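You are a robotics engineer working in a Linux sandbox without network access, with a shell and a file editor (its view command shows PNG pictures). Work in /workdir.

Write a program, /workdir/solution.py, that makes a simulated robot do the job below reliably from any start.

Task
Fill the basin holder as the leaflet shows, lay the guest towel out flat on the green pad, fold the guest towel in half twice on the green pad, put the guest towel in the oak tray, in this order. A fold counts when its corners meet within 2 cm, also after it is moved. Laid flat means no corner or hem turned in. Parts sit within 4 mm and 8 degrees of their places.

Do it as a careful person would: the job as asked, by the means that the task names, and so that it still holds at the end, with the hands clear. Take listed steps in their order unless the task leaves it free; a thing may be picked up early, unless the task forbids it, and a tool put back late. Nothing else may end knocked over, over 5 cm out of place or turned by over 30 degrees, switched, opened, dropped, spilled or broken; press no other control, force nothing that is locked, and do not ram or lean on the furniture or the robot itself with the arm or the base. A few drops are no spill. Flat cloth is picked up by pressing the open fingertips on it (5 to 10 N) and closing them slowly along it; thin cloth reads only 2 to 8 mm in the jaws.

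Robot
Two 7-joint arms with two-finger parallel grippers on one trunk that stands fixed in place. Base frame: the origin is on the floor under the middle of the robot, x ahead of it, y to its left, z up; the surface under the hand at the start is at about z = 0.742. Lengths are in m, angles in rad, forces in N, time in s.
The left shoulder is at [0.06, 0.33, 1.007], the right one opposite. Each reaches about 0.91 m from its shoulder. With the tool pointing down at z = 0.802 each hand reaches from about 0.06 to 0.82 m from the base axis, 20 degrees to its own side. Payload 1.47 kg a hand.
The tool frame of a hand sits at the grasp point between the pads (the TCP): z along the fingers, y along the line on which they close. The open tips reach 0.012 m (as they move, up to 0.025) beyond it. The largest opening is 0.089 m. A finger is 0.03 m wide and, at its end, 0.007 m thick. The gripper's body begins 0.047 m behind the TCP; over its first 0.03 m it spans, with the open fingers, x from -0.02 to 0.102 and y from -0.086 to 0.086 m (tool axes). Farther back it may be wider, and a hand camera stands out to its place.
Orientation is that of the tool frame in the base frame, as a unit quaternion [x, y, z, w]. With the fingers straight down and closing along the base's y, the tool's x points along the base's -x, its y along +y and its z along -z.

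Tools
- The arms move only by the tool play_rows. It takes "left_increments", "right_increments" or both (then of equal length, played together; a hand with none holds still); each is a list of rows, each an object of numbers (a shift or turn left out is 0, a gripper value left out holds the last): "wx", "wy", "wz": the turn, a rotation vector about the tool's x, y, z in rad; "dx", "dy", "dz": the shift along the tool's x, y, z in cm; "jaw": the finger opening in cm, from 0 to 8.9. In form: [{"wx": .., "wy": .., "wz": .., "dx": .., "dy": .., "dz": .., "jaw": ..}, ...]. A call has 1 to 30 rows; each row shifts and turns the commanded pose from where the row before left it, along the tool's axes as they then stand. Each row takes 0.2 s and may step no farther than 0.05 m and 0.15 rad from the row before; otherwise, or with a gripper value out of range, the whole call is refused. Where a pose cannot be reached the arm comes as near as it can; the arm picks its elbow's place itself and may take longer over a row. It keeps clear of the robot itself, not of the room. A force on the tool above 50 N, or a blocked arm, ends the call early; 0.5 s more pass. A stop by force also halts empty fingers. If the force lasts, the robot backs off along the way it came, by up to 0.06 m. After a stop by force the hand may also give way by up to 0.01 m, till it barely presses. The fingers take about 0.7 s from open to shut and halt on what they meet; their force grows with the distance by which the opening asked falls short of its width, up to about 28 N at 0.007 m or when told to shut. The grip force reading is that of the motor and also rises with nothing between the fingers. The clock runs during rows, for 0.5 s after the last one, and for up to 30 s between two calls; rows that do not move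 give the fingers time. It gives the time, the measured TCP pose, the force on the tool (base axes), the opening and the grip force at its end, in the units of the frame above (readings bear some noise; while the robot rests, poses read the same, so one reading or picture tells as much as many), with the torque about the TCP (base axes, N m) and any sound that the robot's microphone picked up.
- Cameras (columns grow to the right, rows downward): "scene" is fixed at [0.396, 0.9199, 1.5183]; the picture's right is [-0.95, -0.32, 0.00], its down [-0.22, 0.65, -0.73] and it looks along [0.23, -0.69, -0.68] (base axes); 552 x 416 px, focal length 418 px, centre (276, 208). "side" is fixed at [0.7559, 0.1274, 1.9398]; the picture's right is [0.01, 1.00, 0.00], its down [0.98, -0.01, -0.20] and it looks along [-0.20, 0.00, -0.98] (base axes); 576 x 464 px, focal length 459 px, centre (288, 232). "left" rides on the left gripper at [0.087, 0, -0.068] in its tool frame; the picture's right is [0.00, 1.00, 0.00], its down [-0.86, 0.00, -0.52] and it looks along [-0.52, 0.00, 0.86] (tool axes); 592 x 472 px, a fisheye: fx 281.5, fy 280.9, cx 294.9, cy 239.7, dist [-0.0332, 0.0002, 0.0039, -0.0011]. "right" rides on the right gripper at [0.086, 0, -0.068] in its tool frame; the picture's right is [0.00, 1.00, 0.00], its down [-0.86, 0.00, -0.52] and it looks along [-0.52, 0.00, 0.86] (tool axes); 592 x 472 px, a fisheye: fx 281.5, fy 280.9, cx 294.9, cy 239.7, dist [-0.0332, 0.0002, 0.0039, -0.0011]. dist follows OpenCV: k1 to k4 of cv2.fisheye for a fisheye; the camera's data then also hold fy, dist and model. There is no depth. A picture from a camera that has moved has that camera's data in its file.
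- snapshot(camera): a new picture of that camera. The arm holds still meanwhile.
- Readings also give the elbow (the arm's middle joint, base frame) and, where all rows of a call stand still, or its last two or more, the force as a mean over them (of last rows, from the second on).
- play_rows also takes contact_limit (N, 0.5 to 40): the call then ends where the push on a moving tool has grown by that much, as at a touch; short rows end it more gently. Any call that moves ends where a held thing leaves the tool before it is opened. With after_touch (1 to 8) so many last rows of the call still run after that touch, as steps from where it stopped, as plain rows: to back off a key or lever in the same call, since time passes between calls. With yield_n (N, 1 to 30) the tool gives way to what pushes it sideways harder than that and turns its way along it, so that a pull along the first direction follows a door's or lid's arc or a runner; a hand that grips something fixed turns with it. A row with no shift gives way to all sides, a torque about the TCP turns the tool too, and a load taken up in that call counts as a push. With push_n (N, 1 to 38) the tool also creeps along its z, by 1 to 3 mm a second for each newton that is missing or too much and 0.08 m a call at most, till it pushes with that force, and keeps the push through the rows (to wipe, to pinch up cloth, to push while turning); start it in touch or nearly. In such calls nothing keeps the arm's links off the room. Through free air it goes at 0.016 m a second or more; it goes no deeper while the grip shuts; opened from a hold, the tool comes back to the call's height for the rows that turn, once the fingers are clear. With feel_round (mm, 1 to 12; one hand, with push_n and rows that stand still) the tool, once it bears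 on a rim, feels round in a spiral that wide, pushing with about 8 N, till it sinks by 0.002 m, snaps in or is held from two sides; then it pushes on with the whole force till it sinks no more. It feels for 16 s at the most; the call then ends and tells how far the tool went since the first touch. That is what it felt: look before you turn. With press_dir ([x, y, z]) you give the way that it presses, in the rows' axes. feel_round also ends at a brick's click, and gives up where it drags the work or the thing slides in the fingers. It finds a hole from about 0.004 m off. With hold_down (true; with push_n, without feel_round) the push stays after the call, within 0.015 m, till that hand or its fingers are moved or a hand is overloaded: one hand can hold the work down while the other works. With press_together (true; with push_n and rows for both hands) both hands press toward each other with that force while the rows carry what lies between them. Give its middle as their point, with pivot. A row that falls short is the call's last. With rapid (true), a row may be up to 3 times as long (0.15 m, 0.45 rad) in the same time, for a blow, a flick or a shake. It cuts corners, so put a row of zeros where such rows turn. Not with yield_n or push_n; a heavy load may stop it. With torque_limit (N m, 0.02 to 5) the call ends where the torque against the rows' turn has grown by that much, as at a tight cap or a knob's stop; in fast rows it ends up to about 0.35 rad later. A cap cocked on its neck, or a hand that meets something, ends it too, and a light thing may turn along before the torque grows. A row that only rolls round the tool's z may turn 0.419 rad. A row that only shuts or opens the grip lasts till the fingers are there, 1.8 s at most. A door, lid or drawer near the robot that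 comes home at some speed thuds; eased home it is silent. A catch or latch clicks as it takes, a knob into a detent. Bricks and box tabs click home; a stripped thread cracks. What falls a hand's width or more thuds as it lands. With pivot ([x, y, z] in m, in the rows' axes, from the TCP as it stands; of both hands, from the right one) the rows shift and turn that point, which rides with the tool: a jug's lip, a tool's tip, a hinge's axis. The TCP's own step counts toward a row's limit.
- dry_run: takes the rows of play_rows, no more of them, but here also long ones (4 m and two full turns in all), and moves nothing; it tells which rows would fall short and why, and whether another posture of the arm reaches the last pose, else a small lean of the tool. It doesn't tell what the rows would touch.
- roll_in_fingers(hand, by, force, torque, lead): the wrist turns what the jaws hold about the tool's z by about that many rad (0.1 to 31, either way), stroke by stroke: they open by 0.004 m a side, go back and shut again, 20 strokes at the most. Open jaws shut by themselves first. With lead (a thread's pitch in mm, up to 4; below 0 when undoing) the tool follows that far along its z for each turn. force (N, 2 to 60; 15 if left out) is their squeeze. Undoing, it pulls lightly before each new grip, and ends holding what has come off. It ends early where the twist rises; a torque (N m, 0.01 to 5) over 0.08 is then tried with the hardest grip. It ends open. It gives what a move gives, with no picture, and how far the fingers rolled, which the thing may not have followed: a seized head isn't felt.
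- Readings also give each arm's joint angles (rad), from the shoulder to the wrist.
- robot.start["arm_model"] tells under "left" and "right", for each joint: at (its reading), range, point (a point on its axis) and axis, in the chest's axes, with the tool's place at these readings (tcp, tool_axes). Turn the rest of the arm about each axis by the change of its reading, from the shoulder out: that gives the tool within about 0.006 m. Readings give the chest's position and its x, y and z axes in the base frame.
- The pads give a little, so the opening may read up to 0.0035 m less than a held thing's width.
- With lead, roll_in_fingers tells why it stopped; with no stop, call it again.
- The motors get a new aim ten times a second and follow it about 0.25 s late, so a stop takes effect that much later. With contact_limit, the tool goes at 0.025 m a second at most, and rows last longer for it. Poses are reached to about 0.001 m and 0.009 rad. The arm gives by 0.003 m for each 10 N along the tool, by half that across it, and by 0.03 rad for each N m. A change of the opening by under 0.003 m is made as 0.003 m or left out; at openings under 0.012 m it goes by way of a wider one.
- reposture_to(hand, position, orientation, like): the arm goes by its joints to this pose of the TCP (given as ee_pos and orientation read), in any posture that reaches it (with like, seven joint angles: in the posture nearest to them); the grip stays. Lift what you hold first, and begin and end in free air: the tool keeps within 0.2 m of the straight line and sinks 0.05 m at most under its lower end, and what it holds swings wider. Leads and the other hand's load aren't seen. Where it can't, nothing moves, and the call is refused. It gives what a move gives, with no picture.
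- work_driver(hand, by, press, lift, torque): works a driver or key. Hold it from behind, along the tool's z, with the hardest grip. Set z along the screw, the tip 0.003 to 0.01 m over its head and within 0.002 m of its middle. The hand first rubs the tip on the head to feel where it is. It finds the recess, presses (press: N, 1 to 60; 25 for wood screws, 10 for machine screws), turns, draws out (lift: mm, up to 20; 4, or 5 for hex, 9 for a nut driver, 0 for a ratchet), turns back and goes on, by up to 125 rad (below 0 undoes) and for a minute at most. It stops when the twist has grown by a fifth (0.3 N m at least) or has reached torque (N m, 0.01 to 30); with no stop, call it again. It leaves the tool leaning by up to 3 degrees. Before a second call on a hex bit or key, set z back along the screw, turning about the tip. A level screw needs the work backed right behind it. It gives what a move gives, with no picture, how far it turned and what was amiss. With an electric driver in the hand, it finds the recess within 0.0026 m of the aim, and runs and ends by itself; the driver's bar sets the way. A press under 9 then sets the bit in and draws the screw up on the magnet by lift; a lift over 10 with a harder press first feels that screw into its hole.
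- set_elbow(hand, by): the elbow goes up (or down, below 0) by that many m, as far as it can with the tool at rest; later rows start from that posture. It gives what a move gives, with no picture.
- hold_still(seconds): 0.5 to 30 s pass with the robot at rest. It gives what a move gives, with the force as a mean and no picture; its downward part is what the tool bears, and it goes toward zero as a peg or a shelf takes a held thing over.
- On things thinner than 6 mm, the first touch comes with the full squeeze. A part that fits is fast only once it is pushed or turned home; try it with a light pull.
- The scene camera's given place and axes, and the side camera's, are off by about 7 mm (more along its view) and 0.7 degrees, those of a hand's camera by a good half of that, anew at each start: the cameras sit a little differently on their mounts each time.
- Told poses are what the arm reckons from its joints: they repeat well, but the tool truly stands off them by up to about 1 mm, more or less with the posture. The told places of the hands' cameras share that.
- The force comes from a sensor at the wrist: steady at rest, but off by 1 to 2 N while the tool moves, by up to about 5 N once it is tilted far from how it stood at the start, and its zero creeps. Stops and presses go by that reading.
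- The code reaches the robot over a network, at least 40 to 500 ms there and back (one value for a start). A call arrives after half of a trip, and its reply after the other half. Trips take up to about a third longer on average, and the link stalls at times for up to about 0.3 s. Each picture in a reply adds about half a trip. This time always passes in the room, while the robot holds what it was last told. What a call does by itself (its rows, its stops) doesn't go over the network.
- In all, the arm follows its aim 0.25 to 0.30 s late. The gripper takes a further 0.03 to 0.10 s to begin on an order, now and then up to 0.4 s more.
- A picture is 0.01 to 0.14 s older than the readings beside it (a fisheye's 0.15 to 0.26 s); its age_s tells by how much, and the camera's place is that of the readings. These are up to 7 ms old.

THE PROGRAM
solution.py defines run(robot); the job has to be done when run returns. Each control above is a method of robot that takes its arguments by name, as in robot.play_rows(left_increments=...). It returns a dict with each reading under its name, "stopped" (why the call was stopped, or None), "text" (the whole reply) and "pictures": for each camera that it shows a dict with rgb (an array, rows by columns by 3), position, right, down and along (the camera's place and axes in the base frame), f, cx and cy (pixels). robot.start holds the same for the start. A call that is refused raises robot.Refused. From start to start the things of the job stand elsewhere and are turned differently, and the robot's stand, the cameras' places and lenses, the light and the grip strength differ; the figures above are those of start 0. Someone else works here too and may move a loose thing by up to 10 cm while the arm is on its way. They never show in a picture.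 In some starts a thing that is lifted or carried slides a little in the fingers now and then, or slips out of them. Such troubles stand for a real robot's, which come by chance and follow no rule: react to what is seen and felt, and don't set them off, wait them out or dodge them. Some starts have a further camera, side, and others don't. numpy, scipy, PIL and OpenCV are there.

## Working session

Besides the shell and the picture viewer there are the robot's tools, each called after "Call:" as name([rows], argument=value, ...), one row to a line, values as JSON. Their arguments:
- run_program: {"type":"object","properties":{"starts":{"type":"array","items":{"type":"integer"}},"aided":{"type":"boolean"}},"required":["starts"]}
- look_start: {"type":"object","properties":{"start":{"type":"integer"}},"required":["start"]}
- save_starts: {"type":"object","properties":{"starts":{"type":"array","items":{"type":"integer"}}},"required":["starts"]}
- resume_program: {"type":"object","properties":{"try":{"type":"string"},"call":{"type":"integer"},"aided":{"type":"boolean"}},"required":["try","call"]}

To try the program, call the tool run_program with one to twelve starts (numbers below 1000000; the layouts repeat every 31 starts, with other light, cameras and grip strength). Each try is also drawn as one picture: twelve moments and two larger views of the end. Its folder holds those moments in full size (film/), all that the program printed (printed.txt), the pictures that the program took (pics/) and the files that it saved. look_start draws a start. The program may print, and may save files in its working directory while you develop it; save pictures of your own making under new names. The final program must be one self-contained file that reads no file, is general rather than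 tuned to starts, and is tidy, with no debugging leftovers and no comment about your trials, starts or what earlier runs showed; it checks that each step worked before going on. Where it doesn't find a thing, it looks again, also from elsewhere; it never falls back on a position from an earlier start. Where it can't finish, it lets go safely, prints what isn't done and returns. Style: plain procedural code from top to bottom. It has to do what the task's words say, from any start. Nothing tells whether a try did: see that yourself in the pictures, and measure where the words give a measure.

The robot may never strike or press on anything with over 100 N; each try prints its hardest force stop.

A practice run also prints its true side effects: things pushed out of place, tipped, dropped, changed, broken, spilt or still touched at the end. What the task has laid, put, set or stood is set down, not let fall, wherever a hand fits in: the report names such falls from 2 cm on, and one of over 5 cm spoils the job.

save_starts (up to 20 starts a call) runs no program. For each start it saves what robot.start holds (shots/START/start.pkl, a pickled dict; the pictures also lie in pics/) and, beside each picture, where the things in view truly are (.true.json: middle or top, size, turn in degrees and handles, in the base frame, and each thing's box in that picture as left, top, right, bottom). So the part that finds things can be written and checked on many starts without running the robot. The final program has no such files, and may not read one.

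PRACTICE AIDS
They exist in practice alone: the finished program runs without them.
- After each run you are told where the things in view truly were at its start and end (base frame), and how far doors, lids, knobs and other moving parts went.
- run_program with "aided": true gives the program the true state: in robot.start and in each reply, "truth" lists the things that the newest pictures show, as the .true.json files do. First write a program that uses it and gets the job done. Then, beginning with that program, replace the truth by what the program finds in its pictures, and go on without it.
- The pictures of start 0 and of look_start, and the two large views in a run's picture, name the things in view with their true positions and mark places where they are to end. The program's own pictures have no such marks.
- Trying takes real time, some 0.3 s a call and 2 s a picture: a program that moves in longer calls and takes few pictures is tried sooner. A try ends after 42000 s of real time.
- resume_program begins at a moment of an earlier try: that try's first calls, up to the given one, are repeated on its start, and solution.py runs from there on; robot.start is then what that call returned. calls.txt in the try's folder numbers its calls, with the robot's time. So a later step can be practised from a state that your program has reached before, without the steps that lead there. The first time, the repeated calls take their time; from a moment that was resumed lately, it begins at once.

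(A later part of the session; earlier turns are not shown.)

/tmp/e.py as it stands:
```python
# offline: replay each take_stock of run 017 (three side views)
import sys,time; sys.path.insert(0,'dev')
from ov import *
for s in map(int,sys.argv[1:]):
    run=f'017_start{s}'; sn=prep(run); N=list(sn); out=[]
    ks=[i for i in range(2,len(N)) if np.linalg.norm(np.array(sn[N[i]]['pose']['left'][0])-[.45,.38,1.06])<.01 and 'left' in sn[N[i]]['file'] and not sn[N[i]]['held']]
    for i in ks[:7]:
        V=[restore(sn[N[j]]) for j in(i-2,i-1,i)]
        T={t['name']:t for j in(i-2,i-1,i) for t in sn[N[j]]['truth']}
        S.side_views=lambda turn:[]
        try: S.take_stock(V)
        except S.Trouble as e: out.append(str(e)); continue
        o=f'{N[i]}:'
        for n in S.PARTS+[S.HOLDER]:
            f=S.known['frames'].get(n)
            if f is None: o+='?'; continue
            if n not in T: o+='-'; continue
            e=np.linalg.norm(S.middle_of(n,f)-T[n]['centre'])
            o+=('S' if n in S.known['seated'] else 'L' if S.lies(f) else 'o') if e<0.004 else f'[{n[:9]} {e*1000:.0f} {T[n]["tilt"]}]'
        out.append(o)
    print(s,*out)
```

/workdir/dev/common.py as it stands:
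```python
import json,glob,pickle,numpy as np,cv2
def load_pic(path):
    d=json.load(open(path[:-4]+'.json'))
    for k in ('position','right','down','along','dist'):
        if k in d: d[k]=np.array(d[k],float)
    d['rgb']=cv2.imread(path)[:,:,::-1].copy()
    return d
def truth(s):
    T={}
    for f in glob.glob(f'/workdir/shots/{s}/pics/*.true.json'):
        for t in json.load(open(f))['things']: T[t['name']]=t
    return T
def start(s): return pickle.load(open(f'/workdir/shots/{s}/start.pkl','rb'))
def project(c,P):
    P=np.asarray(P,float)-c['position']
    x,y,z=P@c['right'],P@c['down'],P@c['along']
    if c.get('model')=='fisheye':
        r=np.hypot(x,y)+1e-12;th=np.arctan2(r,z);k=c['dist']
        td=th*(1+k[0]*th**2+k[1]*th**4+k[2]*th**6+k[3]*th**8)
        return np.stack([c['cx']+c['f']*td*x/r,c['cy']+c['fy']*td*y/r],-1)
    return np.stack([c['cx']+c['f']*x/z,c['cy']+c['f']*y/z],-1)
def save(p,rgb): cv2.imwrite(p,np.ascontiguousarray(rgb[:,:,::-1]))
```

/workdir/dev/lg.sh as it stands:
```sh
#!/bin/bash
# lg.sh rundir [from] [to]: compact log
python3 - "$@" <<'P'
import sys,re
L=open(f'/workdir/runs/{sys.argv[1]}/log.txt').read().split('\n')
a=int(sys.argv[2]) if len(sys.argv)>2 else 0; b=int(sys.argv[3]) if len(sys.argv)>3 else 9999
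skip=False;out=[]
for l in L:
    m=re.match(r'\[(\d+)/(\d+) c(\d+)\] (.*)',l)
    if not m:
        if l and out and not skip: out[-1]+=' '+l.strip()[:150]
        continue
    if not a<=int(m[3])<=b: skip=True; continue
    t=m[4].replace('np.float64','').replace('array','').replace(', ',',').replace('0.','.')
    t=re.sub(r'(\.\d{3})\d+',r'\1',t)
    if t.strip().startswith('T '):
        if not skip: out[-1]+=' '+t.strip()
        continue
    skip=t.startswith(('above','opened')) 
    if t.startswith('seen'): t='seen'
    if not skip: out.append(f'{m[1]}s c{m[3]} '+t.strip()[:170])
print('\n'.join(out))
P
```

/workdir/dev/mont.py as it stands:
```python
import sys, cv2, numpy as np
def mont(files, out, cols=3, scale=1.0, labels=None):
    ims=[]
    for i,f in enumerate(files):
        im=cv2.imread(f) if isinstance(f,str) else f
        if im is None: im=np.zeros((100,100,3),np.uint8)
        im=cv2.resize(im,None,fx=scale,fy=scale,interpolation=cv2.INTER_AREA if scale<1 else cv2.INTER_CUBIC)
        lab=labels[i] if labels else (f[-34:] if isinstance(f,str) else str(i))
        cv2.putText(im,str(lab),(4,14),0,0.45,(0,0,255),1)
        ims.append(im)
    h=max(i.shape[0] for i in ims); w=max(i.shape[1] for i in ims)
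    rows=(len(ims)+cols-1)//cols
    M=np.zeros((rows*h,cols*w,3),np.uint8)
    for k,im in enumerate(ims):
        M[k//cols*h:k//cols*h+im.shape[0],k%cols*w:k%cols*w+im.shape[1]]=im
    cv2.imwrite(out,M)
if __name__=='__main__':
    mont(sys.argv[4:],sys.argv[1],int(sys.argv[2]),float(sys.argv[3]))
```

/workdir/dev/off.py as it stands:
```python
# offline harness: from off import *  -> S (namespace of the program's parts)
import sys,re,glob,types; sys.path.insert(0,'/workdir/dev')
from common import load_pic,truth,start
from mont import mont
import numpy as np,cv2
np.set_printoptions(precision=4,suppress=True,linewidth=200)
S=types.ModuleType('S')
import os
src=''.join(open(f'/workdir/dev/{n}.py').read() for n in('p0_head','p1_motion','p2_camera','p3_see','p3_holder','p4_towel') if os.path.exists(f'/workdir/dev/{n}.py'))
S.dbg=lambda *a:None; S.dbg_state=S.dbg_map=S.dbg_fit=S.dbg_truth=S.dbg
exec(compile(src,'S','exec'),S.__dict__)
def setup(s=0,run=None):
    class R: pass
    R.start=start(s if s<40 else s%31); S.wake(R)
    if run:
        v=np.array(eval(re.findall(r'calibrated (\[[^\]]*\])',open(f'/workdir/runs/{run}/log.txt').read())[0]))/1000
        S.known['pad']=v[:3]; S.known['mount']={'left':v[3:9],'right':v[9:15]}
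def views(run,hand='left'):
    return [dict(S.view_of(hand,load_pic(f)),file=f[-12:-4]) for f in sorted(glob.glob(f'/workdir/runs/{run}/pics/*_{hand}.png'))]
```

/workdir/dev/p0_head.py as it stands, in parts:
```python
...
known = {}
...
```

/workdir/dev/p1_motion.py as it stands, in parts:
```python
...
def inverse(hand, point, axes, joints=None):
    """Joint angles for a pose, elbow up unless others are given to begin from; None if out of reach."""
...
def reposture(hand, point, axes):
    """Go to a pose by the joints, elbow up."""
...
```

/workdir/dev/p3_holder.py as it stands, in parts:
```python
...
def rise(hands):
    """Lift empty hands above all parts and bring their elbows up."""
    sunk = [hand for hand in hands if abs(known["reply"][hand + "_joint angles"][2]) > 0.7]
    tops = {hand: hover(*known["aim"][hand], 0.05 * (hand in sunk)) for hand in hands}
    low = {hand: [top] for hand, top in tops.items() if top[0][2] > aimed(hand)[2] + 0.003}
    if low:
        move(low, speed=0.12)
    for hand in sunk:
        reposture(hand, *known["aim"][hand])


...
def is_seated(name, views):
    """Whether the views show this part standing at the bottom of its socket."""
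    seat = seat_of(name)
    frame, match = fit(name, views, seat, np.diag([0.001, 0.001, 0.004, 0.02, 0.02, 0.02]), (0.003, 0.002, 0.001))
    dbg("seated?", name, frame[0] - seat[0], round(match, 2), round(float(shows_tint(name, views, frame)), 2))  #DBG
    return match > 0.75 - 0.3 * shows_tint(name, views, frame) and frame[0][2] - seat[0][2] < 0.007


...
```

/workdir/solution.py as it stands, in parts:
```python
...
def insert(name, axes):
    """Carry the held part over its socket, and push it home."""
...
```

```bash
cd /workdir && python3 - <<'E'
p='dev/p3_holder.py'; s=open(p).read()
s=s.replace('''    for hand in sunk:
        reposture(hand, *known["aim"][hand])''','''    for hand in sunk:
        if inverse(hand, *known["aim"][hand]) is not None:
            reposture(hand, *known["aim"][hand])''')
s=s.replace('''np.diag([0.001, 0.001, 0.004, 0.02, 0.02, 0.02]), (0.003, 0.002, 0.001))''','''0.001 * np.eye(6)[:2], (0.003, 0.002, 0.001))''')
s=s.replace("and frame[0][2] - seat[0][2] < 0.007","and np.linalg.norm(frame[0] - seat[0]) < 0.005")
open(p,'w').write(s)
E
(python3 /tmp/e.py 1 9 29 &  python3 /tmp/e.py 43 55 26; wait)
cat dev/p4_towel.py
```

```text
43 15:oooooo 85:SSoooo 162:SSSSSo
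55 15:oooooo 144:SSSSoo 170:oSSSoo 196:oSSSoo 232:SSSSoo 258:oSSSoo 284:oSSSoo
26 15:oooooo 63:SSoooo
1 15:oooooo 79:SSoooo 103:SSoooo 127:SSoooo 151:SSoooo 176:SSoooo 224:SSSooo
9 15:oooooo 94:SSSooo 119:SSSooo 143:SSSooo 189:SSSSSo 203:SSSSSo
29 15:oooooo 114:SSSSoo 150:SSSSoo 180:SSSSoo 193:SSSSoo 223:SSSSoo 254:SSSSoo
# ---------------------------------------------------------------- seeing the towel

def towel_colour(view):
    strength = view["red"] + view["blue"]
    core = ndimage.binary_opening(view["free"] & (strength > 0.72) & (view["blue"] > 0.3), iterations=2)
    return ndimage.binary_propagation(core, mask=view["free"] & (strength > 0.5) & (view["blue"] > 0.2))


def towel_cells(views, z):
    """The cells of the table's map at the height z that are towel in a view and bare in none."""
    cloth, bare = np.zeros(CELLS.shape[:2], bool), np.zeros(CELLS.shape[:2], bool)
    for view in views:
        pixels, mask = project(view, on_z(CELLS, z)), towel_colour(view)
        cloth |= sample(mask, pixels) > 0.5
        bare |= sample(view["free"] & ~mask & (view["light"] > 4.0), pixels) > 0.5
    return ndimage.binary_fill_holes(largest(ndimage.binary_opening(cloth & ~bare, iterations=1)))


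def lookout(hand, middle):
    """The pose from which this hand's camera sees the table round middle."""
    yaw = -SIDE[hand] * np.pi / 2
    return at(middle + [0, SIDE[hand] * 0.21], 0.98), tool(yaw, 0.42)


def survey(hands=HANDS, z=PAD_Z + 0.005, middle=None):
    """Raise the hands given, look at the towel with them, and give its cells."""
    middle = known["spot"] if middle is None else middle
    ways = {hand: [at(aimed(hand), max(aimed(hand)[2], 0.88)), lookout(hand, middle)] for hand in hands}
    go(ways, jaw=0.088, rest=1)
    cells = towel_cells([look(hand) for hand in hands], z)
    dbg_map(cells)  #DBG
    if cells.sum() * CELL ** 2 < 0.008:
        raise Trouble("the towel is not in view")
    return cells


def outline_of(cells):
    """The outline of these cells, anticlockwise, as points one cell apart."""
    line = max(cv2.findContours(cells.astype(np.uint8), cv2.RETR_EXTERNAL, cv2.CHAIN_APPROX_NONE)[0], key=len)[:, 0]
    line = ndimage.gaussian_filter1d(CELLS[line[:, 1], line[:, 0]], 1.2, axis=0, mode="wrap")
    if cv2.contourArea(line.astype(np.float32), oriented=True) < 0:
        line = line[::-1]
    run = np.r_[0, np.cumsum(np.linalg.norm(np.diff(line, axis=0), axis=1))]
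    return np.stack([np.interp(np.arange(0, run[-1], CELL), run, line[:, k]) for k in (0, 1)], -1)


def tips_of(cells):
    """The outline's corners: each one's place, its angle, and the ways and straight lengths of its two edges."""
    line = outline_of(cells)
    forth, back = np.roll(line, -10, 0) - line, np.roll(line, 10, 0) - line
    angles = (bearing(back.T) - bearing(forth.T)) % (2 * np.pi)
    tips = []
    for index in np.flatnonzero((angles < 2.35) & (angles == ndimage.minimum_filter1d(angles, 17, mode="wrap"))):
        tip, feet = {"place": line[index]}, []
        for name, sense in (("forth", 1), ("back", -1)):
            edge = line[(index + sense * np.arange(3, 100)) % len(line)]
            tip[name] = unit(edge[12:20].mean(0) - edge[:6].mean(0))
            off = np.abs((edge - edge[:20].mean(0)) @ across(tip[name])) > 0.004 + 0.25 * CELL * np.arange(len(edge))
            tip[name + "_length"] = CELL * (3 + np.argmax(np.r_[off, True]))
            feet.append(edge[:6].mean(0) @ across(tip[name]) - sense * CELL / 2)
        meeting = np.linalg.lstsq([across(tip["forth"]), across(tip["back"])], feet, rcond=None)[0]
        if np.linalg.norm(meeting - tip["place"]) < 0.01:
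            tip["place"] = meeting
        tip["angle"] = (bearing(tip["back"]) - bearing(tip["forth"])) % (2 * np.pi)
        tip["inward"] = heading(bearing(tip["forth"]) + tip["angle"] / 2)
        tips.append(tip)
    return tips


def squareness(tip):
    """From 0 to 1: how much a tip looks like a corner of the cloth."""
    return np.exp(-((tip["angle"] - np.pi / 2) / 0.5) ** 2) * min(1, min(tip["forth_length"], tip["back_length"]) / 0.05)


def rectangle_of(cells):
    """The middle, the way of the long side (leftward), the two lengths, and the share that the cells fill."""
    middle, size, degrees = cv2.minAreaRect(outline_of(cells).astype(np.float32))
    way = heading(np.radians(degrees + (90 if size[0] < size[1] else 0)))
    return np.array(middle), way * np.sign(way[1]), max(size), min(size), cells.sum() * CELL ** 2 / np.prod(size)


def pinch_place(cells, tip, yaw, width):
    """The place nearest to a tip where both fingertips stand on the cloth."""
    near = np.linalg.norm(CELLS - tip["place"], axis=-1) < 0.09
    places = CELLS[near & cells]
    feet = np.array([a * heading(yaw) + b * across(heading(yaw))
                     for a in (-0.013, 0, 0.013) for b in (-width / 2 - 0.006, 0, width / 2 + 0.006)])
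    index = np.rint((places[:, None] + feet - CELLS[0, 0]) / CELL).astype(int)
    index = np.clip(index, 0, np.array(cells.shape) - 1)
    misses = (~cells[index[..., 0], index[..., 1]]).sum(1)
    return places[np.argmin(0.012 * misses + np.linalg.norm(places - tip["place"], axis=1))]


# ---------------------------------------------------------------- handling cloth

PINCH = 0.06
LOW = PAD_Z + 0.047


def holds_cloth(hand):
    return 0.0012 < opening(hand) < 0.04


def standing(hand, place, yaw, width, z):
    """The pose whose fingertips stand at this place; beyond the upright reach it leans outward."""
    for lean in np.arange(0, 1.1, 0.05):
        axes = tool(yaw, lean) if lean == 0 else tool(outward(hand, place), lean)
        point = at(place, z) - tip_reach(width) * axes[:, 2] + 0.014 * axes[:, 0] * min(1, lean / 0.1)
        if in_reach(hand, point, axes):
            return point, axes
    raise Trouble("the towel is out of reach")


def stand_on(grips, width, z):
    """Bring the fingertips down to just over the cloth at each hand's (place, yaw)."""
    poses = {hand: standing(hand, place, yaw, width, z) for hand, (place, yaw) in grips.items()}
    go({hand: [(at(point, max(point[2] + 0.02, min(aimed(hand)[2], 0.86))), axes), (point + 0.015 * UP, axes), point]
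        for hand, (point, axes) in poses.items()}, jaw=width)


def press_rows(rows, push):
    """Play these rows with the fingertips pressed on the cloth."""
    done = play({hand: [{"dz": 0.0}] * 3 + part for hand, part in rows.items()}, push_n=push)
    known["aim"].update({hand: pose(hand) for hand in rows})
    return done


def pinch(grips, width=PINCH, z=PAD_Z + 0.02):
    """Press the open fingertips on the cloth at each hand's (place, yaw) and close them slowly."""
    for wider in (0.0, 0.01, 0.02):
        start = min(width + wider, 0.088)
        stand_on(grips, start, z)
        dbg_state("above", list(grips))  #DBG
        widths = list(np.arange(start, 0.013, -V["step"])[1:]) + [0.0]
        rows = [{"jaw": 100.0 * w, "dx": 0.06 * (-1) ** k} for k, w in enumerate(widths)] + [{"dz": 0.0}] * 2
        press_rows({hand: rows for hand in grips}, V["push"])
        dbg_state("shut", list(grips))  #DBG
        move({hand: [aimed(hand, 0.025 * UP)] for hand in grips}, speed=0.1)
        grips = {hand: grip for hand, grip in grips.items() if not holds_cloth(hand)}
        if not grips:
            return
        dbg("MISSED", list(grips))  #DBG
    raise Trouble("a pinch caught no cloth")


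def carry(ways, **options):
    """A move with the towel in these hands."""
    go(ways, **options)
    if not all(holds_cloth(hand) for hand in ways):
        raise Trouble("the towel slipped out of the fingers")


def hand_span():
    return (aimed("left") - aimed("right"))[:2] @ known["along"]


def draw_taut(most):
    """Draw the hands apart till the cloth between them pulls, up to the span given; give the span."""
    along = at(known["along"], 0)
    if not move({hand: [aimed(hand, SIDE[hand] * along * (most - hand_span()) / 2)] for hand in HANDS}, speed=0.025, contact_limit=2.5):
        dbg_state("taut")  #DBG
    if not all(holds_cloth(hand) for hand in HANDS):
        raise Trouble("the towel slipped out of the fingers")
    return hand_span()


def both_ends(middle, span):
    return {hand: middle + SIDE[hand] * known["along"] * span / 2 for hand in HANDS}


def hang_up(ends, yaws, way, hang, drag=0.04):
    """Lift cloth that hangs so far to where it is laid from, moving along way, to these ends."""
    carry({hand: [aimed(hand, 0.03 * UP), leaning(hand, at(ends[hand] - way * (hang + drag), PAD_Z + hang + 0.035), yaws[hand])]
           for hand in ends}, speed=0.2)


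def lay_down(ends, yaws, way, z=LOW, tilt=0.0):
    """Lower the hanging cloth along a slope, so that it trails behind the hands."""
    ways = {}
    for hand, end in ends.items():
        ways[hand] = [leaning(hand, at(end - 0.03 * way, z + 0.014), yaws[hand]), leaning(hand, at(end, z), yaws[hand])]
        if tilt:
            ways[hand] = [(point, tool(yaws[hand], tilt, bearing(-way))) for point, _ in ways[hand]]
    carry(ways, speed=0.16)


def release(hands, way, width=0.03):
    """Open the fingers so that the trailing one stays put, and lift them off."""
    go({hand: [aimed(hand, at(way * width / 2, 0))] for hand in hands}, jaw=width, speed=0.04)
    dbg_state("opened")  #DBG
    go({hand: [aimed(hand, at(0.01 * way, 0.05))] for hand in hands}, speed=0.12)


def let_go():
    """Put down whatever cloth the hands hold, and open them."""
    known["aim"] = {hand: pose(hand) for hand in HANDS}
    high = [hand for hand in HANDS if holds_cloth(hand) and aimed(hand)[2] > 0.83]
    if high:
        ends = both_ends(known["spot"] + 0.1 * across(known["along"]), 0.26)
        move({hand: [leaning(hand, at(ends[hand], 0.82), bearing(known["aim"][hand][1][:, 0]))] for hand in high}, speed=0.15)
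    set_jaws(HANDS, 0.05)


# ---------------------------------------------------------------- laying the towel flat

def inward_yaws():
    return {hand: bearing(-SIDE[hand] * known["along"]) for hand in HANDS}


def lay_long_edge(yaws, insets, span, sense):
    """Hang the towel by the long edge in the hands and lay it on its spot, away from the robot if sense is 1."""
    way = -sense * across(known["along"])
    inset = np.mean([insets[hand][1] for hand in HANDS])
    middle = known["spot"] + way * (TOWEL_SHORT / 2 - inset - 0.03) + known["along"] * (insets["right"][0] - insets["left"][0]) / 2
    full = TOWEL_LONG - insets["left"][0] - insets["right"][0]
    hang_up(both_ends(middle, min(span, full - 0.025)), yaws, way, TOWEL_SHORT - inset)
    span = draw_taut(full + 0.015)
    dbg_state("hung %.3f of %.3f" % (span, full))  #DBG
    lay_down(both_ends(middle, span - 0.003), yaws, way)
    dbg_state("laid")  #DBG
    release(HANDS, way)


def pinch_tip(hand, cells, tip):
    """Pinch a tip with the jaws closing along its middle line; give how far from the tip the hold is."""
    yaw = easy_yaw(hand, tip["place"], bearing(across(tip["inward"])))
    yaw = bearing(standing(hand, tip["place"] + 0.045 * tip["inward"], yaw, PINCH, PAD_Z)[1][:, 0])
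    place = pinch_place(cells, tip, yaw, PINCH)
    dbg("tip", tip["place"], tip["angle"], place, yaw)  #DBG
    pinch({hand: (place, yaw)})
    return np.linalg.norm(place - tip["place"])


def edge_grip(cells, tip, edge):
    """The (place, yaw) for pinching a corner with the pleat along this edge, and its insets along and across it."""
    place = pinch_place(cells, tip, bearing(edge), PINCH)
    return (place, bearing(edge)), ((place - tip["place"]) @ edge, abs((place - tip["place"]) @ across(edge)))


def shake_out(cells):
    """Open a heap: hang it by a tip, then by its diagonal, then by a long edge."""
    spot, along, far = known["spot"], known["along"], -across(known["along"])
    diagonal = np.hypot(TOWEL_LONG, TOWEL_SHORT)
    middle = CELLS[cells].mean(0)
    tips = [tip for tip in tips_of(cells) if np.linalg.norm(tip["place"] - shoulder("right")[:2]) < 0.89]
    if not tips:
        raise Trouble("no tip of the towel is in reach")
    tip = max(tips, key=lambda tip: np.linalg.norm(tip["place"] - middle) + 0.04 * squareness(tip) - 0.03 * tip["angle"]
              - 0.25 * (tip["place"] - middle) @ along)
    go({"left": [(at(spot + 0.36 * along - 0.1 * far, 1.02), tool(-np.pi / 2))]})
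    right_inset = pinch_tip("right", cells, tip)

    # Hung by any point, the towel's lowest point is a corner; it is drawn out as the tail of a strip.
    yaws = {hand: bearing(far) for hand in HANDS}
    line, top = spot - 0.03 * far, PAD_Z + diagonal - right_inset + 0.03
    carry({"right": [aimed("right", 0.06 * UP), leaning("right", at(line + 0.08 * along, top - 0.1), yaws["right"]),
                     leaning("right", at(line + 0.1 * along, top), yaws["right"])]}, speed=0.2, rest=2)
    dbg_state("up")  #DBG
    carry({"right": [leaning("right", at(line - 0.37 * along, 0.92), yaws["right"])]}, speed=0.17)
    dbg_state("strip")  #DBG
    cells = survey(["left"], middle=line - 0.07 * along)
    tip = max(tips_of(cells), key=lambda tip: (tip["place"] - line) @ along + 0.03 * squareness(tip))
    left_inset = pinch_tip("left", cells, tip)

    # Laid down by the diagonal, the towel shows its other two corners.
    full = diagonal - right_inset - left_inset
    left_end = spot - 0.12 * far + 0.14 * along
    hang_up(both_ends(left_end - along * full / 2, full - 0.07), yaws, -far, TOWEL_LONG * TOWEL_SHORT / diagonal)
    span = draw_taut(full + 0.01)
    dbg_state("diagonal %.3f of %.3f" % (span, full))  #DBG
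    ends = both_ends(left_end - along * span / 2, span - 0.003)
    lay_down(ends, yaws, -far, 0.81)
    dbg_state("W")  #DBG
    set_jaws(["right"], 0.03)
    cells = survey(["right"], middle=spot - 0.02 * along)
    tips = [tip for tip in tips_of(cells) if (left_end - tip["place"]) @ along > 0.2 and (tip["place"] - left_end) @ far > 0.08]
    if not tips:
        raise Trouble("the towel shows no side corner")
    tip = max(tips, key=lambda tip: (tip["place"] - left_end) @ far + 0.05 * squareness(tip))
    grip, insets = edge_grip(cells, tip, tip["forth"])
    dbg("side", tip["place"], tip["angle"], grip)  #DBG
    pinch({"right": grip})
    lay_long_edge({"left": V["yaw"], "right": inward_yaws()["right"]}, {"left": (0.7 * left_inset,) * 2, "right": insets}, TOWEL_LONG, 1)
    return 1


def long_edge(cells, last_sense):
    """The left and right tip of the long edge to take up next and the sense to lay it in, or None."""
    best, best_score = None, 0.2
    tips = tips_of(cells)
    for first in tips:
        for second in tips:
            chord = second["place"] - first["place"]
            length, way = np.linalg.norm(chord), unit(chord)
            if not 0.3 < length < TOWEL_LONG + 0.025 or abs(way @ known["along"]) < 0.7:
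                continue
            if ((CELLS[cells] - first["place"]) @ across(way) < -0.06).mean() > 0.02:
                continue
            sense = int(np.sign(way @ known["along"]))
            score = np.sqrt(squareness(first) * squareness(second)) * (length / TOWEL_LONG) ** 2
            score *= max(0, min(first["forth"] @ way, -second["back"] @ way)) * (0.6 if sense == last_sense else 1)
            if score > best_score:
                best, best_score = (({"right": first, "left": second} if sense > 0 else {"left": first, "right": second}), sense), score
    dbg("long edge", best_score, best and (best[1], [(t["place"], round(t["angle"], 2)) for t in best[0].values()]))  #DBG
    return best


def lay_again(cells, tips, sense):
    """Pinch both corners of a long edge and lay the towel anew."""
    grips, insets = {}, {}
    for hand, tip in tips.items():
        grips[hand], insets[hand] = edge_grip(cells, tip, tip["back"] if SIDE[hand] == sense else tip["forth"])
    pinch(grips)
    lay_long_edge(inward_yaws(), insets, hand_span(), sense)


def corners_of(cells):
    """The outline's points nearest to its rectangle's corners, by hand and by sense (1 for the far ones)."""
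    middle, along, long, short, _ = rectangle_of(cells)
    line = np.r_[outline_of(cells), [tip["place"] for tip in tips_of(cells)]]
    return {(hand, sense): line[np.argmax((line - middle) @ (SIDE[hand] * along - sense * across(along)))]
            for hand in HANDS for sense in (1, -1)}


def stroke(strokes):
    """Draw the closed fingertips over the cloth, for each hand from a place by a shift."""
    yaws = inward_yaws()
    stand_on({hand: (place, yaws[hand]) for hand, (place, _) in strokes.items()}, 0.0, PAD_Z + 0.02)
    count = int(np.ceil(max(np.linalg.norm(shift) for _, shift in strokes.values()) / 0.006))
    press_rows({hand: [dict(zip(("dx", "dy", "dz"), (100 * known["aim"][hand][1].T @ at(shift / count, 0)).tolist()))] * count
                for hand, (_, shift) in strokes.items()}, V["stroke"])
    dbg_state("stroked")  #DBG


def is_flat(cells):
    _, _, long, short, fill = rectangle_of(cells)
    dbg("rectangle", *rectangle_of(cells), cells.sum() * CELL ** 2)  #DBG
    return long > TOWEL_LONG - 0.012 and short > TOWEL_SHORT - 0.012 and fill > 0.97


def fold_lengthwise(cells):
    """Lift the towel by its middle line, so that the halves hang together, and lay it down again."""
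    corners, yaws, along = corners_of(cells), inward_yaws(), known["along"]
    grips = {}
    for hand in HANDS:
        edge = SIDE[hand] * across(unit(corners[hand, -1] - corners[hand, 1]))
        grips[hand] = (corners[hand, 1] + corners[hand, -1]) / 2 + 0.017 * edge, bearing(edge)
    pinch(grips)
    way = across(along)
    middle = known["spot"] + 0.05 * way
    hang_up(both_ends(middle, hand_span()), yaws, way, TOWEL_SHORT / 2, 0.03)
    dbg_state("hung")  #DBG
    lay_down(both_ends(middle, hand_span()), yaws, way, tilt=V["tilt"])
    dbg_state("laid")  #DBG
    release(HANDS, way)
```

```bash
cd /workdir && cat dev/e6lib.py dev/e6.py dev/e7.py dev/e8.py; cat dev/e5.py | head -60
```

```text
V=dict(step=0.0032,push=7.0)
def edge_pinch(grips,push=7.0,sweep=0.5,pics=False):
    """hand -> (edge point, inward, yaw, width, thick)"""
    ways={};rows={}
    n=int(max(g[3] for g in grips.values())/0.004)
    for h,(e,inw,yaw,w,th) in grips.items():
        tilt=np.arcsin(th/w); axes=tool(yaw,tilt,bearing(inw))
        p=at(e+inw*(w/2*np.cos(tilt)-0.005),PAD_Z+th/2)-tip_reach(w)*axes[:,2]
        ways[h]=[(at(p,0.85),axes),(p+0.02*UP,axes),p+0.008*UP]
        d=100*axes.T@at(inw*sweep*w/n,0)
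        rows[h]=[dict(dx=float(d[0]),dy=float(d[1]),jaw=float(100*x) if x>0.012 else 0.0) for x in np.linspace(w,0,n+1)[1:]]+[{'dz':0.0}]*2
    play({h:[{'jaw':100*g[3]}] for h,g in grips.items()})
    go(ways); press_rows(rows,push); dbg_state('shut',list(grips))
    move({h:[aimed(h,0.03*UP)] for h in grips},speed=0.1); dbg_state('lifted',list(grips))
    if pics:
        for h in grips: look(h)
def edge_grips(C,far,wl,wr,th=0.005):
    """C: dict (hand,sense)->corner"""
    g={}
    for h,w in (('left',wl),('right',wr)):
        e=unit(C[OTHER[h],far]-C[h,far]); inw=across(e)*SIDE[h]*-far
        g[h]=(C[h,far]+0.018*e,inw,bearing(e),w,th)
    return g
def true_corners():
    C=TC(); m=C.mean(0)
    return {(h,s):C[np.argmax((C-m)@[s,SIDE[h]])] for h in HANDS for s in (1,-1)}
def sweep_release(hands,way,pics=False,reach=0.045):
    set_jaws(hands,0.022); dbg_state('open1',hands)
    if pics:
        for h in hands: look(h)
    go({h:[aimed(h,at(way*0.02,0))] for h in hands},jaw=0.06,speed=0.05); dbg_state('open2',hands)
    if pics:
        for h in hands: look(h)
    go({h:[aimed(h,at(way*reach,0.0)),aimed(h,at(way*(reach+0.01),0.04))] for h in hands},speed=0.08); dbg_state('swept',hands)
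def run(robot):
    resume(robot); X=np.array([1.0,0]); yaws=inward_yaws(); known['along']=np.array([0,1.0])
    go({h:[aimed(h,0.05*UP)] for h in HANDS}); survey()
    edge_pinch(edge_grips(true_corners(),1,0.045,0.045),pics=True)
    mid=np.array([0.43+0.04,-0.1]); sp=hand_span()
    hang_up(both_ends(mid,sp-0.01),yaws,-X,0.23,0.04); sp=draw_taut(0.41); dbg_state('hung')
    gap={'left':0.006,'right':0.014}
    go({h:[(at(p+0.03*X,PAD_Z+0.03+0.04),tool(yaws[h])),at(p,PAD_Z+0.006+0.024+gap[h])] for h,p in both_ends(mid,sp-0.003).items()},speed=0.14); dbg_state('laid')
    sweep_release(HANDS,-X,True); survey()
    C=true_corners()
    edge_pinch(edge_grips(C,1,0.045,0.045),pics=True)
    ways={}
    for h in HANDS:
        p0=aimed(h)[:2]; p1=C[h,-1]-SIDE[h]*0.018*known['along']+0.04*X
        L=np.linalg.norm(p1-p0)
        ways[h]=[(at((p0+p1)/2,PAD_Z+0.024+L/2+0.005),tool(yaws[h])),at(p1+0.025*X,PAD_Z+0.024+0.012+0.025),at(p1,PAD_Z+0.024+0.012+0.010)]
    go(ways,speed=0.12); dbg_state('over')
    sweep_release(HANDS,-X,True); survey()
def run(robot):
    try: run2(robot)
    except Trouble as e: dbg('TROUBLE',e)
def run2(robot):
    resume(robot); X=np.array([1.0,0]); Y=np.array([0,1.0]); known['along']=Y
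    C=TC(); L=C[C[:,1]>-0.1].mean(0); R=C[C[:,1]<-0.1].mean(0)
    way=unit(R-L); side=across(way)
    go({'left':[(at([0.45,0.45],1.05),tool(-1.57))]}); reposture('right',at([0.48,0.05],0.9),tool(0))
    h='right'
    edge_pinch({h:(L+0.055*side,way,bearing(side),0.05,0.011)},pics=True)
    p0=aimed(h)[:2]; p1=R+0.055*side-0.045*way; D=np.linalg.norm(p1-p0); ax=tool(bearing(side))
    go({h:[(at((p0+p1)/2,PAD_Z+0.024+D/2+0.005),ax),at(p1-0.025*way,PAD_Z+0.024+0.024+0.025),at(p1,PAD_Z+0.024+0.024+0.010)]},speed=0.12); dbg_state('over')
    look(h)
    sweep_release([h],way,True); survey(); reposture('right',at([0.48,-0.3],0.9),tool(0))
    C=TC(); E=C.mean(0)
    edge_pinch({h:(E+0.045*side,-way,bearing(side),0.06,0.022)},pics=True)
    tray=np.array([0.488,-0.49]); ax=tool(-np.pi/2)
    end=tray+X*(0.107-0.055-0.02)+0.02*Y*-1
    go({h:[(aimed(h,[0,0.08,0.1]),tool(0)),aimed(h,[0,0.1,0.2]),(at(end-0.19*X,0.746+0.024+0.2),ax)]},speed=0.15,rest=2); dbg_state('hung'); look(h); look('left')
    go({h:[at(end-0.03*X,0.746+0.024+0.024+0.035),at(end,0.746+0.024+0.024+0.012)]},speed=0.12); dbg_state('laid')
    sweep_release([h],X,True)
    go({h:[(at(tray-0.05*X,0.98),tool(0,0.2))]},rest=2); look(h); dbg_state('end')
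def run(robot):
    try: run2(robot)
    except Trouble as e: dbg('TROUBLE',e)
def run2(robot):
    resume(robot); X=np.array([1.0,0]); Y=np.array([0,1.0]); known['along']=Y; h='right'
    reposture('right',at([0.48,-0.3],0.9),tool(0)); go({'left':[(at([0.45,0.45],1.05),tool(-1.57))]})
    E=TC().mean(0)
    edge_pinch({h:(E+0.05*X,Y,0.0,0.055,0.022)})
    tray=np.array([0.488,-0.49]); ax=tool(np.pi/2)
    end=tray+X*(0.107-0.055)+0.012*Y
    go({h:[(aimed(h,[0,0.08,0.1]),tool(0)),aimed(h,[0,0.1,0.2]),(at(end-0.19*X,0.746+0.024+0.2),ax)]},speed=0.15,rest=2); dbg_state('hung')
    go({h:[at(end-0.03*X,0.746+0.024+0.024+0.035),at(end,0.746+0.024+0.024+0.008)]},speed=0.12); dbg_state('laid'); look(h)
    set_jaws([h],0.03); dbg_state('open1',[h])
    go({h:[aimed(h,[0.026,0,0])]},jaw=0.085,speed=0.05); dbg_state('open2',[h]); look(h)
    go({h:[aimed(h,0.06*UP)]},speed=0.1); dbg_state('up',[h]); look(h)
    E=TC().mean(0)
    edge_pinch({h:(E+0.03*Y,-X,np.pi/2,0.055,0.026)})
    end=np.array([0.5,-0.3])
    go({h:[aimed(h,[-0.08,0,0.1]),aimed(h,[-0.1,0,0.2]),(at(end+0.19*Y,0.742+0.024+0.2),tool(0))]},speed=0.15,rest=2); dbg_state('hung')
    go({h:[at(end+0.03*Y,0.742+0.024+0.024+0.035),(at(end,0.742+0.02+0.024+0.008),tool(0,0.6,-np.pi/2))]},speed=0.12); dbg_state('laid'); look(h)
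    set_jaws([h],0.03); dbg_state('open1',[h])
    go({h:[aimed(h,[0,-0.022,0.015])]},jaw=0.085,speed=0.05); dbg_state('open2',[h]); look(h)
    go({h:[aimed(h,0.06*UP)]},speed=0.1); dbg_state('up',[h]); look(h)
V=dict(step=0.0032,push=7.0)
def edge_pinch(grips,push=7.0,sweep=0.5):
    """hand -> (edge point, inward, yaw, width, thick)"""
    ways={};rows={}
    n=int(max(g[3] for g in grips.values())/0.004)
    for h,(e,inw,yaw,w,th) in grips.items():
        tilt=np.arcsin(th/w); axes=tool(yaw,tilt,bearing(inw))
        p=at(e+inw*(w/2*np.cos(tilt)-0.005),PAD_Z+th/2)-tip_reach(w)*axes[:,2]
        ways[h]=[(at(p,0.85),axes),(p+0.02*UP,axes),p+0.008*UP]
        d=100*axes.T@at(inw*sweep*w/n,0)
        rows[h]=[dict(dx=float(d[0]),dy=float(d[1]),jaw=float(100*x) if x>0.012 else 0.0) for x in np.linspace(w,0,n+1)[1:]]+[{'dz':0.0}]*2
        set_jaws([h],w)
    go(ways); press_rows(rows,push); dbg_state('shut',list(grips))
    for h in grips: look(h)
    move({h:[aimed(h,0.04*UP)] for h in grips},speed=0.1); dbg_state('lifted',list(grips))
    for h in grips: look(h)
def near_grips(wl,wr):
    C=TC(); yaws=inward_yaws(); g={}
    for h,a,b,o,w in (('left',0,1,3,wl),('right',3,2,0,wr)):
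        e=unit(C[o]-C[a]); inw=across(e)*SIDE[h]
        g[h]=(C[a]+0.018*e,inw,bearing(e),w,0.005)
    return g
def run(robot):
    resume(robot); cells=survey(); X=np.array([1.0,0]); yaws=inward_yaws()
    edge_pinch(near_grips(0.04,0.06))
    sp=hand_span(); mid=np.array([0.42,-0.1])
    go({h:[(at(p+0.06*X,0.86),tool(yaws[h])),(at(p-0.015*X,0.79),tool(yaws[h])),at(p-0.02*X,0.776)] for h,p in both_ends(mid,sp).items()},speed=0.12); dbg_state('laid')
    release(HANDS,-X); survey()
    C=TC()
    edge_pinch(near_grips(0.05,0.035),sweep=0.0)
    ways={}
    for h,k in (('left',1),('right',2)):
        p0=aimed(h)[:2]; p1=C[k]-SIDE[h]*0.018*known['along']; ways[h]=[]
        for f,z,t in ((0.25,0.85,0.0),(0.5,0.875,0.3),(0.75,0.85,0.7),(0.93,0.80,0.87),(1.0,0.787,0.87)):
            ways[h].append((at(p0+f*(p1-p0),z),tool(yaws[h],t,np.pi)))
    go(ways,speed=0.12); dbg_state('over')
    for h in HANDS: look(h)
    go({h:[aimed(h,[0.001,0,0.005])] for h in HANDS},jaw=0.02,rest=3); dbg_state('open')
    for h in HANDS: look(h)
    go({h:[aimed(h,-0.04*known['aim'][h][1][:,2])] for h in HANDS},speed=0.08); dbg_state('out')
    survey()
```

```bash
cd /workdir && python3 - <<'E'
import sys; sys.path.insert(0,'dev')
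from off import *
for s in (0,1,4,7,10,13,20,25):
    T=truth(s); p=T.get('green pad',{}).get('top')
    for k,t in T.items():
        if 'leaf' in k and p: print(s,np.round(np.array(t['centre'])-[p[0],p[1],0],3),t.get('size'),t.get('yaw'))
print(list(truth(0)))
E
dev/lg.sh 012_start25 | cut -c1-230 | tail -16; dev/lg.sh 008_start25 | cut -c1-220 | head -24; grep -n 'V *=' runs/008_start25/solution.py
```

```text
['basin holder', 'toothbrush tube', 'tooth beaker', 'mouthwash bottle', 'hand cream bottle', 'wrapped soap', 'guest towel', 'green pad', 'towel tray', 'oak tray']
173s c0 calibrated [527.0,-10.3,5.1,2.6,-14.4,-6.3,-26.7,2.3,-2.4,9.4,-5.7,-.1,-2.4,-4.0,-4.3,2057.9]
188s c5 shut r[.474,.079,.776] F[1.9,2.3,6.4] o8.4 T [[.427,.095,.768],[.426,.096,.756],[.431,-.312,.752],[.418,-.306,.769]] .47 .774
189s c6 lifted r[.472,.077,.8] F[.6,-.3,.2] o8.4 T [[.421,.086,.792],[.419,.087,.78],[.431,-.312,.752],[.418,-.306,.769]] .46 .798
195s c8 over l[.452,.448,1.051] F[-.2,-.3,-.4] o88.4 r[.475,-.264,.796] F[.0,1.0,1.3] o8.4 T [[.426,-.253,.792],[.425,-.248,.78],[.431,-.313,.752],[.418,-.306,.768]] .26 .794
197s c10 open1 r[.475,-.264,.796] F[.1,.0,.1] o22.5 T [[.422,-.258,.79],[.422,-.253,.786],[.431,-.313,.752],[.418,-.306,.768]] .26 .802
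198s c12 open2 r[.475,-.284,.796] F[.3,.0,-.1] o6.5 T [[.423,-.316,.76],[.416,-.299,.763],[.43,-.313,.747],[.414,-.309,.758]] .26 .788
201s c14 swept r[.476,-.34,.836] F[.7,.1,-.2] o6.5 T [[.423,-.316,.76],[.416,-.299,.763],[.43,-.313,.747],[.414,-.309,.758]] .26 .788
205s c17 seen T [[.423,-.316,.76],[.416,-.299,.763],[.43,-.313,.747],[.414,-.309,.758]] .26 .788
217s c21 shut r[.465,-.264,.778] F[-2.7,-3.5,5.5] o18.5 T [[.426,-.272,.758],[.415,-.264,.784],[.426,-.259,.746],[.412,-.269,.757]] .23 .794
218s c22 lifted r[.464,-.262,.807] F[-.2,.7,-.4] o18.1 T [[.426,-.269,.787],[.415,-.252,.819],[.426,-.255,.775],[.412,-.267,.785]] .22 .822
224s c24 hung l[.571,.101,.98] F[-.1,-.5,-.1] o88.4 r[.33,-.509,.967] F[.1,.1,-.2] o12.8 T [[.318,-.47,.949],[.354,-.465,.971],[.322,-.473,.926],[.31,-.46,.944]] .07 .974
228s c27 laid l[.571,.101,.98] F[-.2,-.4,-.2] o88.4 r[.521,-.508,.804] F[-1.2,-.3,3.3] o12.8 T [[.51,-.468,.787],[.545,-.464,.808],[.509,-.47,.766],[.501,-.459,.783]] .2 .811
229s c28 open1 r[.52,-.508,.804] F[.7,.0,.9] o22.5 T [[.511,-.467,.787],[.548,-.465,.806],[.506,-.469,.771],[.504,-.456,.785]] .21 .809
231s c30 open2 r[.54,-.508,.804] F[.0,-.2,.3] o6.5 T [[.576,-.466,.779],[.588,-.457,.749],[.552,-.466,.767],[.57,-.458,.766]] .27 .788
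234s c32 swept r[.595,-.508,.844] F[.4,.2,.2] o6.5 T [[.59,-.465,.755],[.588,-.457,.749],[.553,-.467,.766],[.571,-.457,.759]] .27 .788
237s c34 end l[.571,.101,.98] F[.0,-.3,-.1] o88.4 r[.438,-.489,.978] F[.0,-.2,.5] o6.5 T [[.59,-.465,.755],[.588,-.457,.749],[.553,-.467,.766],[.571,-.457,.759]] .27 .788
0s c0 V {'step': (.006),'push': 6.0,'yaw': (.0),'stroke': 3.0,'tilt': (.5)}
13s c8 calibrated [527.0,-10.3,5.1,2.6,-14.4,-6.3,-26.7,2.3,-2.4,9.4,-5.7,-.1,-2.4,-4.0,-4.3,2057.9] [32,156,165,204,108,107] .297
13s c8 pad [ .527 -.1    .005] {'name': 'green pad','top': [.528,-.1,.742],'size': [.5,.44],'yaw': -9.0}
16s c11 seen T [[.38,-.168,.745],[.47,-.193,.753],[.604,-.22,.745],[.404,-.141,.803]] .26 .803
16s c11 rectangle [ .495 -.113] [-.986  .167] .242 .169 .758 .031
16s c11 long edge .2 None
19s c12 tip [ .599 -.214] 1.007 [ .576 -.174] .365
32s c14 shut r[.576,-.17,.775] F[-.4,4.2,5.9] o6.3 T [[.38,-.168,.745],[.472,-.193,.755],[.591,-.218,.765],[.412,-.146,.801]] .26 .801
36s c16 up l[.468,.249,1.02] F[-.4,-.3,-.1] o88.8 r[.538,-.011,1.229] F[-.7,.0,-.3] o6.1 T [[.433,-.102,.779],[.548,-.04,.795],[.507,-.058,1.203],[.494,-.073,1.077]] .11 1.229
41s c17 strip l[.468,.25,1.02] F[-.1,.0,.0] o88.8 r[.54,-.482,.918] F[.2,.7,.2] o6.1 T [[.493,-.091,.745],[.578,-.126,.745],[.547,-.508,.874],[.54,-.487,.761]] .4 .921
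43s c19 seen T [[.493,-.091,.745],[.578,-.126,.745],[.546,-.509,.874],[.535,-.49,.76]] .4 .921
43s c19 tip [ .491 -.092] 1.521 [ .498 -.104] .605
52s c21 shut l[.499,-.108,.77] F[1.5,-3.1,6.5] o3.2 T [[.502,-.106,.745],[.578,-.126,.745],[.545,-.509,.873],[.529,-.49,.759]] .4 .921
60s c24 ! play_rows stopped in row 8 (right hand): the force on the tool changed by as much as was asked; the commanded pose now lies on the row's line,as far along as t
60s c24 taut l[.717,.031,.999] F[-.5,-2.7,-.5] o2.7 r[.718,-.419,1.004] F[.1,2.4,.0] o6.3 T [[.729,.027,.976],[.713,-.09,.748],[.718,-.454,.958],[.687,-.351,.857]] .18 1.005
60s c24 diagonal .450 of .447 l[.717,.031,.999] F[-.5,-2.7,-.5] o2.7 r[.718,-.419,1.004] F[.1,2.4,.0] o6.3 T [[.729,.027,.976],[.713,-.09,.748],[.718,-.454,.958],[.687,-.351,.857]] .18 1.005
62s c25 W l[.45,.028,.81] F[-.2,-2.7,.1] o2.7 r[.452,-.42,.81] F[.3,2.9,.0] o6.3 T [[.454,.027,.784],[.654,-.089,.745],[.452,-.465,.783],[.516,-.348,.745]] .58 .812
67s c28 seen T [[.455,.028,.784],[.655,-.089,.745],[.457,-.451,.75],[.513,-.344,.745]] .66 .794
67s c28 TROUBLE the towel shows no side corner
67s c28 trouble l[.45,.028,.81] F[-.2,-.9,-.3] o2.7 r[.57,-.341,.98] F[-.4,1.1,-.4] o88.0 T [[.455,.028,.784],[.655,-.089,.745],[.457,-.451,.75],[.513,-.344,.745]] .66 .794
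74s c32 seen T [[.424,.053,.745],[.655,-.089,.745],[.457,-.451,.75],[.513,-.344,.745]] .7 .789
74s c32 rectangle [ .445 -.205] [.446 .895] .433 .269 .690 .080
74s c32 long edge .856 (1,[(([ .456,-.457]),(1.35)),(([ .653,-.088]),(1.59))])
92s c34 shut r[.464,-.435,.774] F[-.5,.4,6.4] o3.2 l[.613,-.088,.77] F[-1.8,.9,6.1] o7.1 T [[.435,.05,.745],[.638,-.081,.745],[.457,-.448,.749],[.513,-.344,.745]] .68 .781
826:V={}
```

```bash
cd /workdir && python3 dev/mont.py v/a.png 4 0.8 runs/018_start{7,10,20,55}/pics/000_side.png runs/018_start{7,10,20,55}/pics/000_scene.png 2>&1 | tail -1; ls runs/018_start{7,10,20,55}/pics/000_side.png
```

```text
runs/018_start10/pics/000_side.png
runs/018_start20/pics/000_side.png
runs/018_start55/pics/000_side.png
runs/018_start7/pics/000_side.png
```

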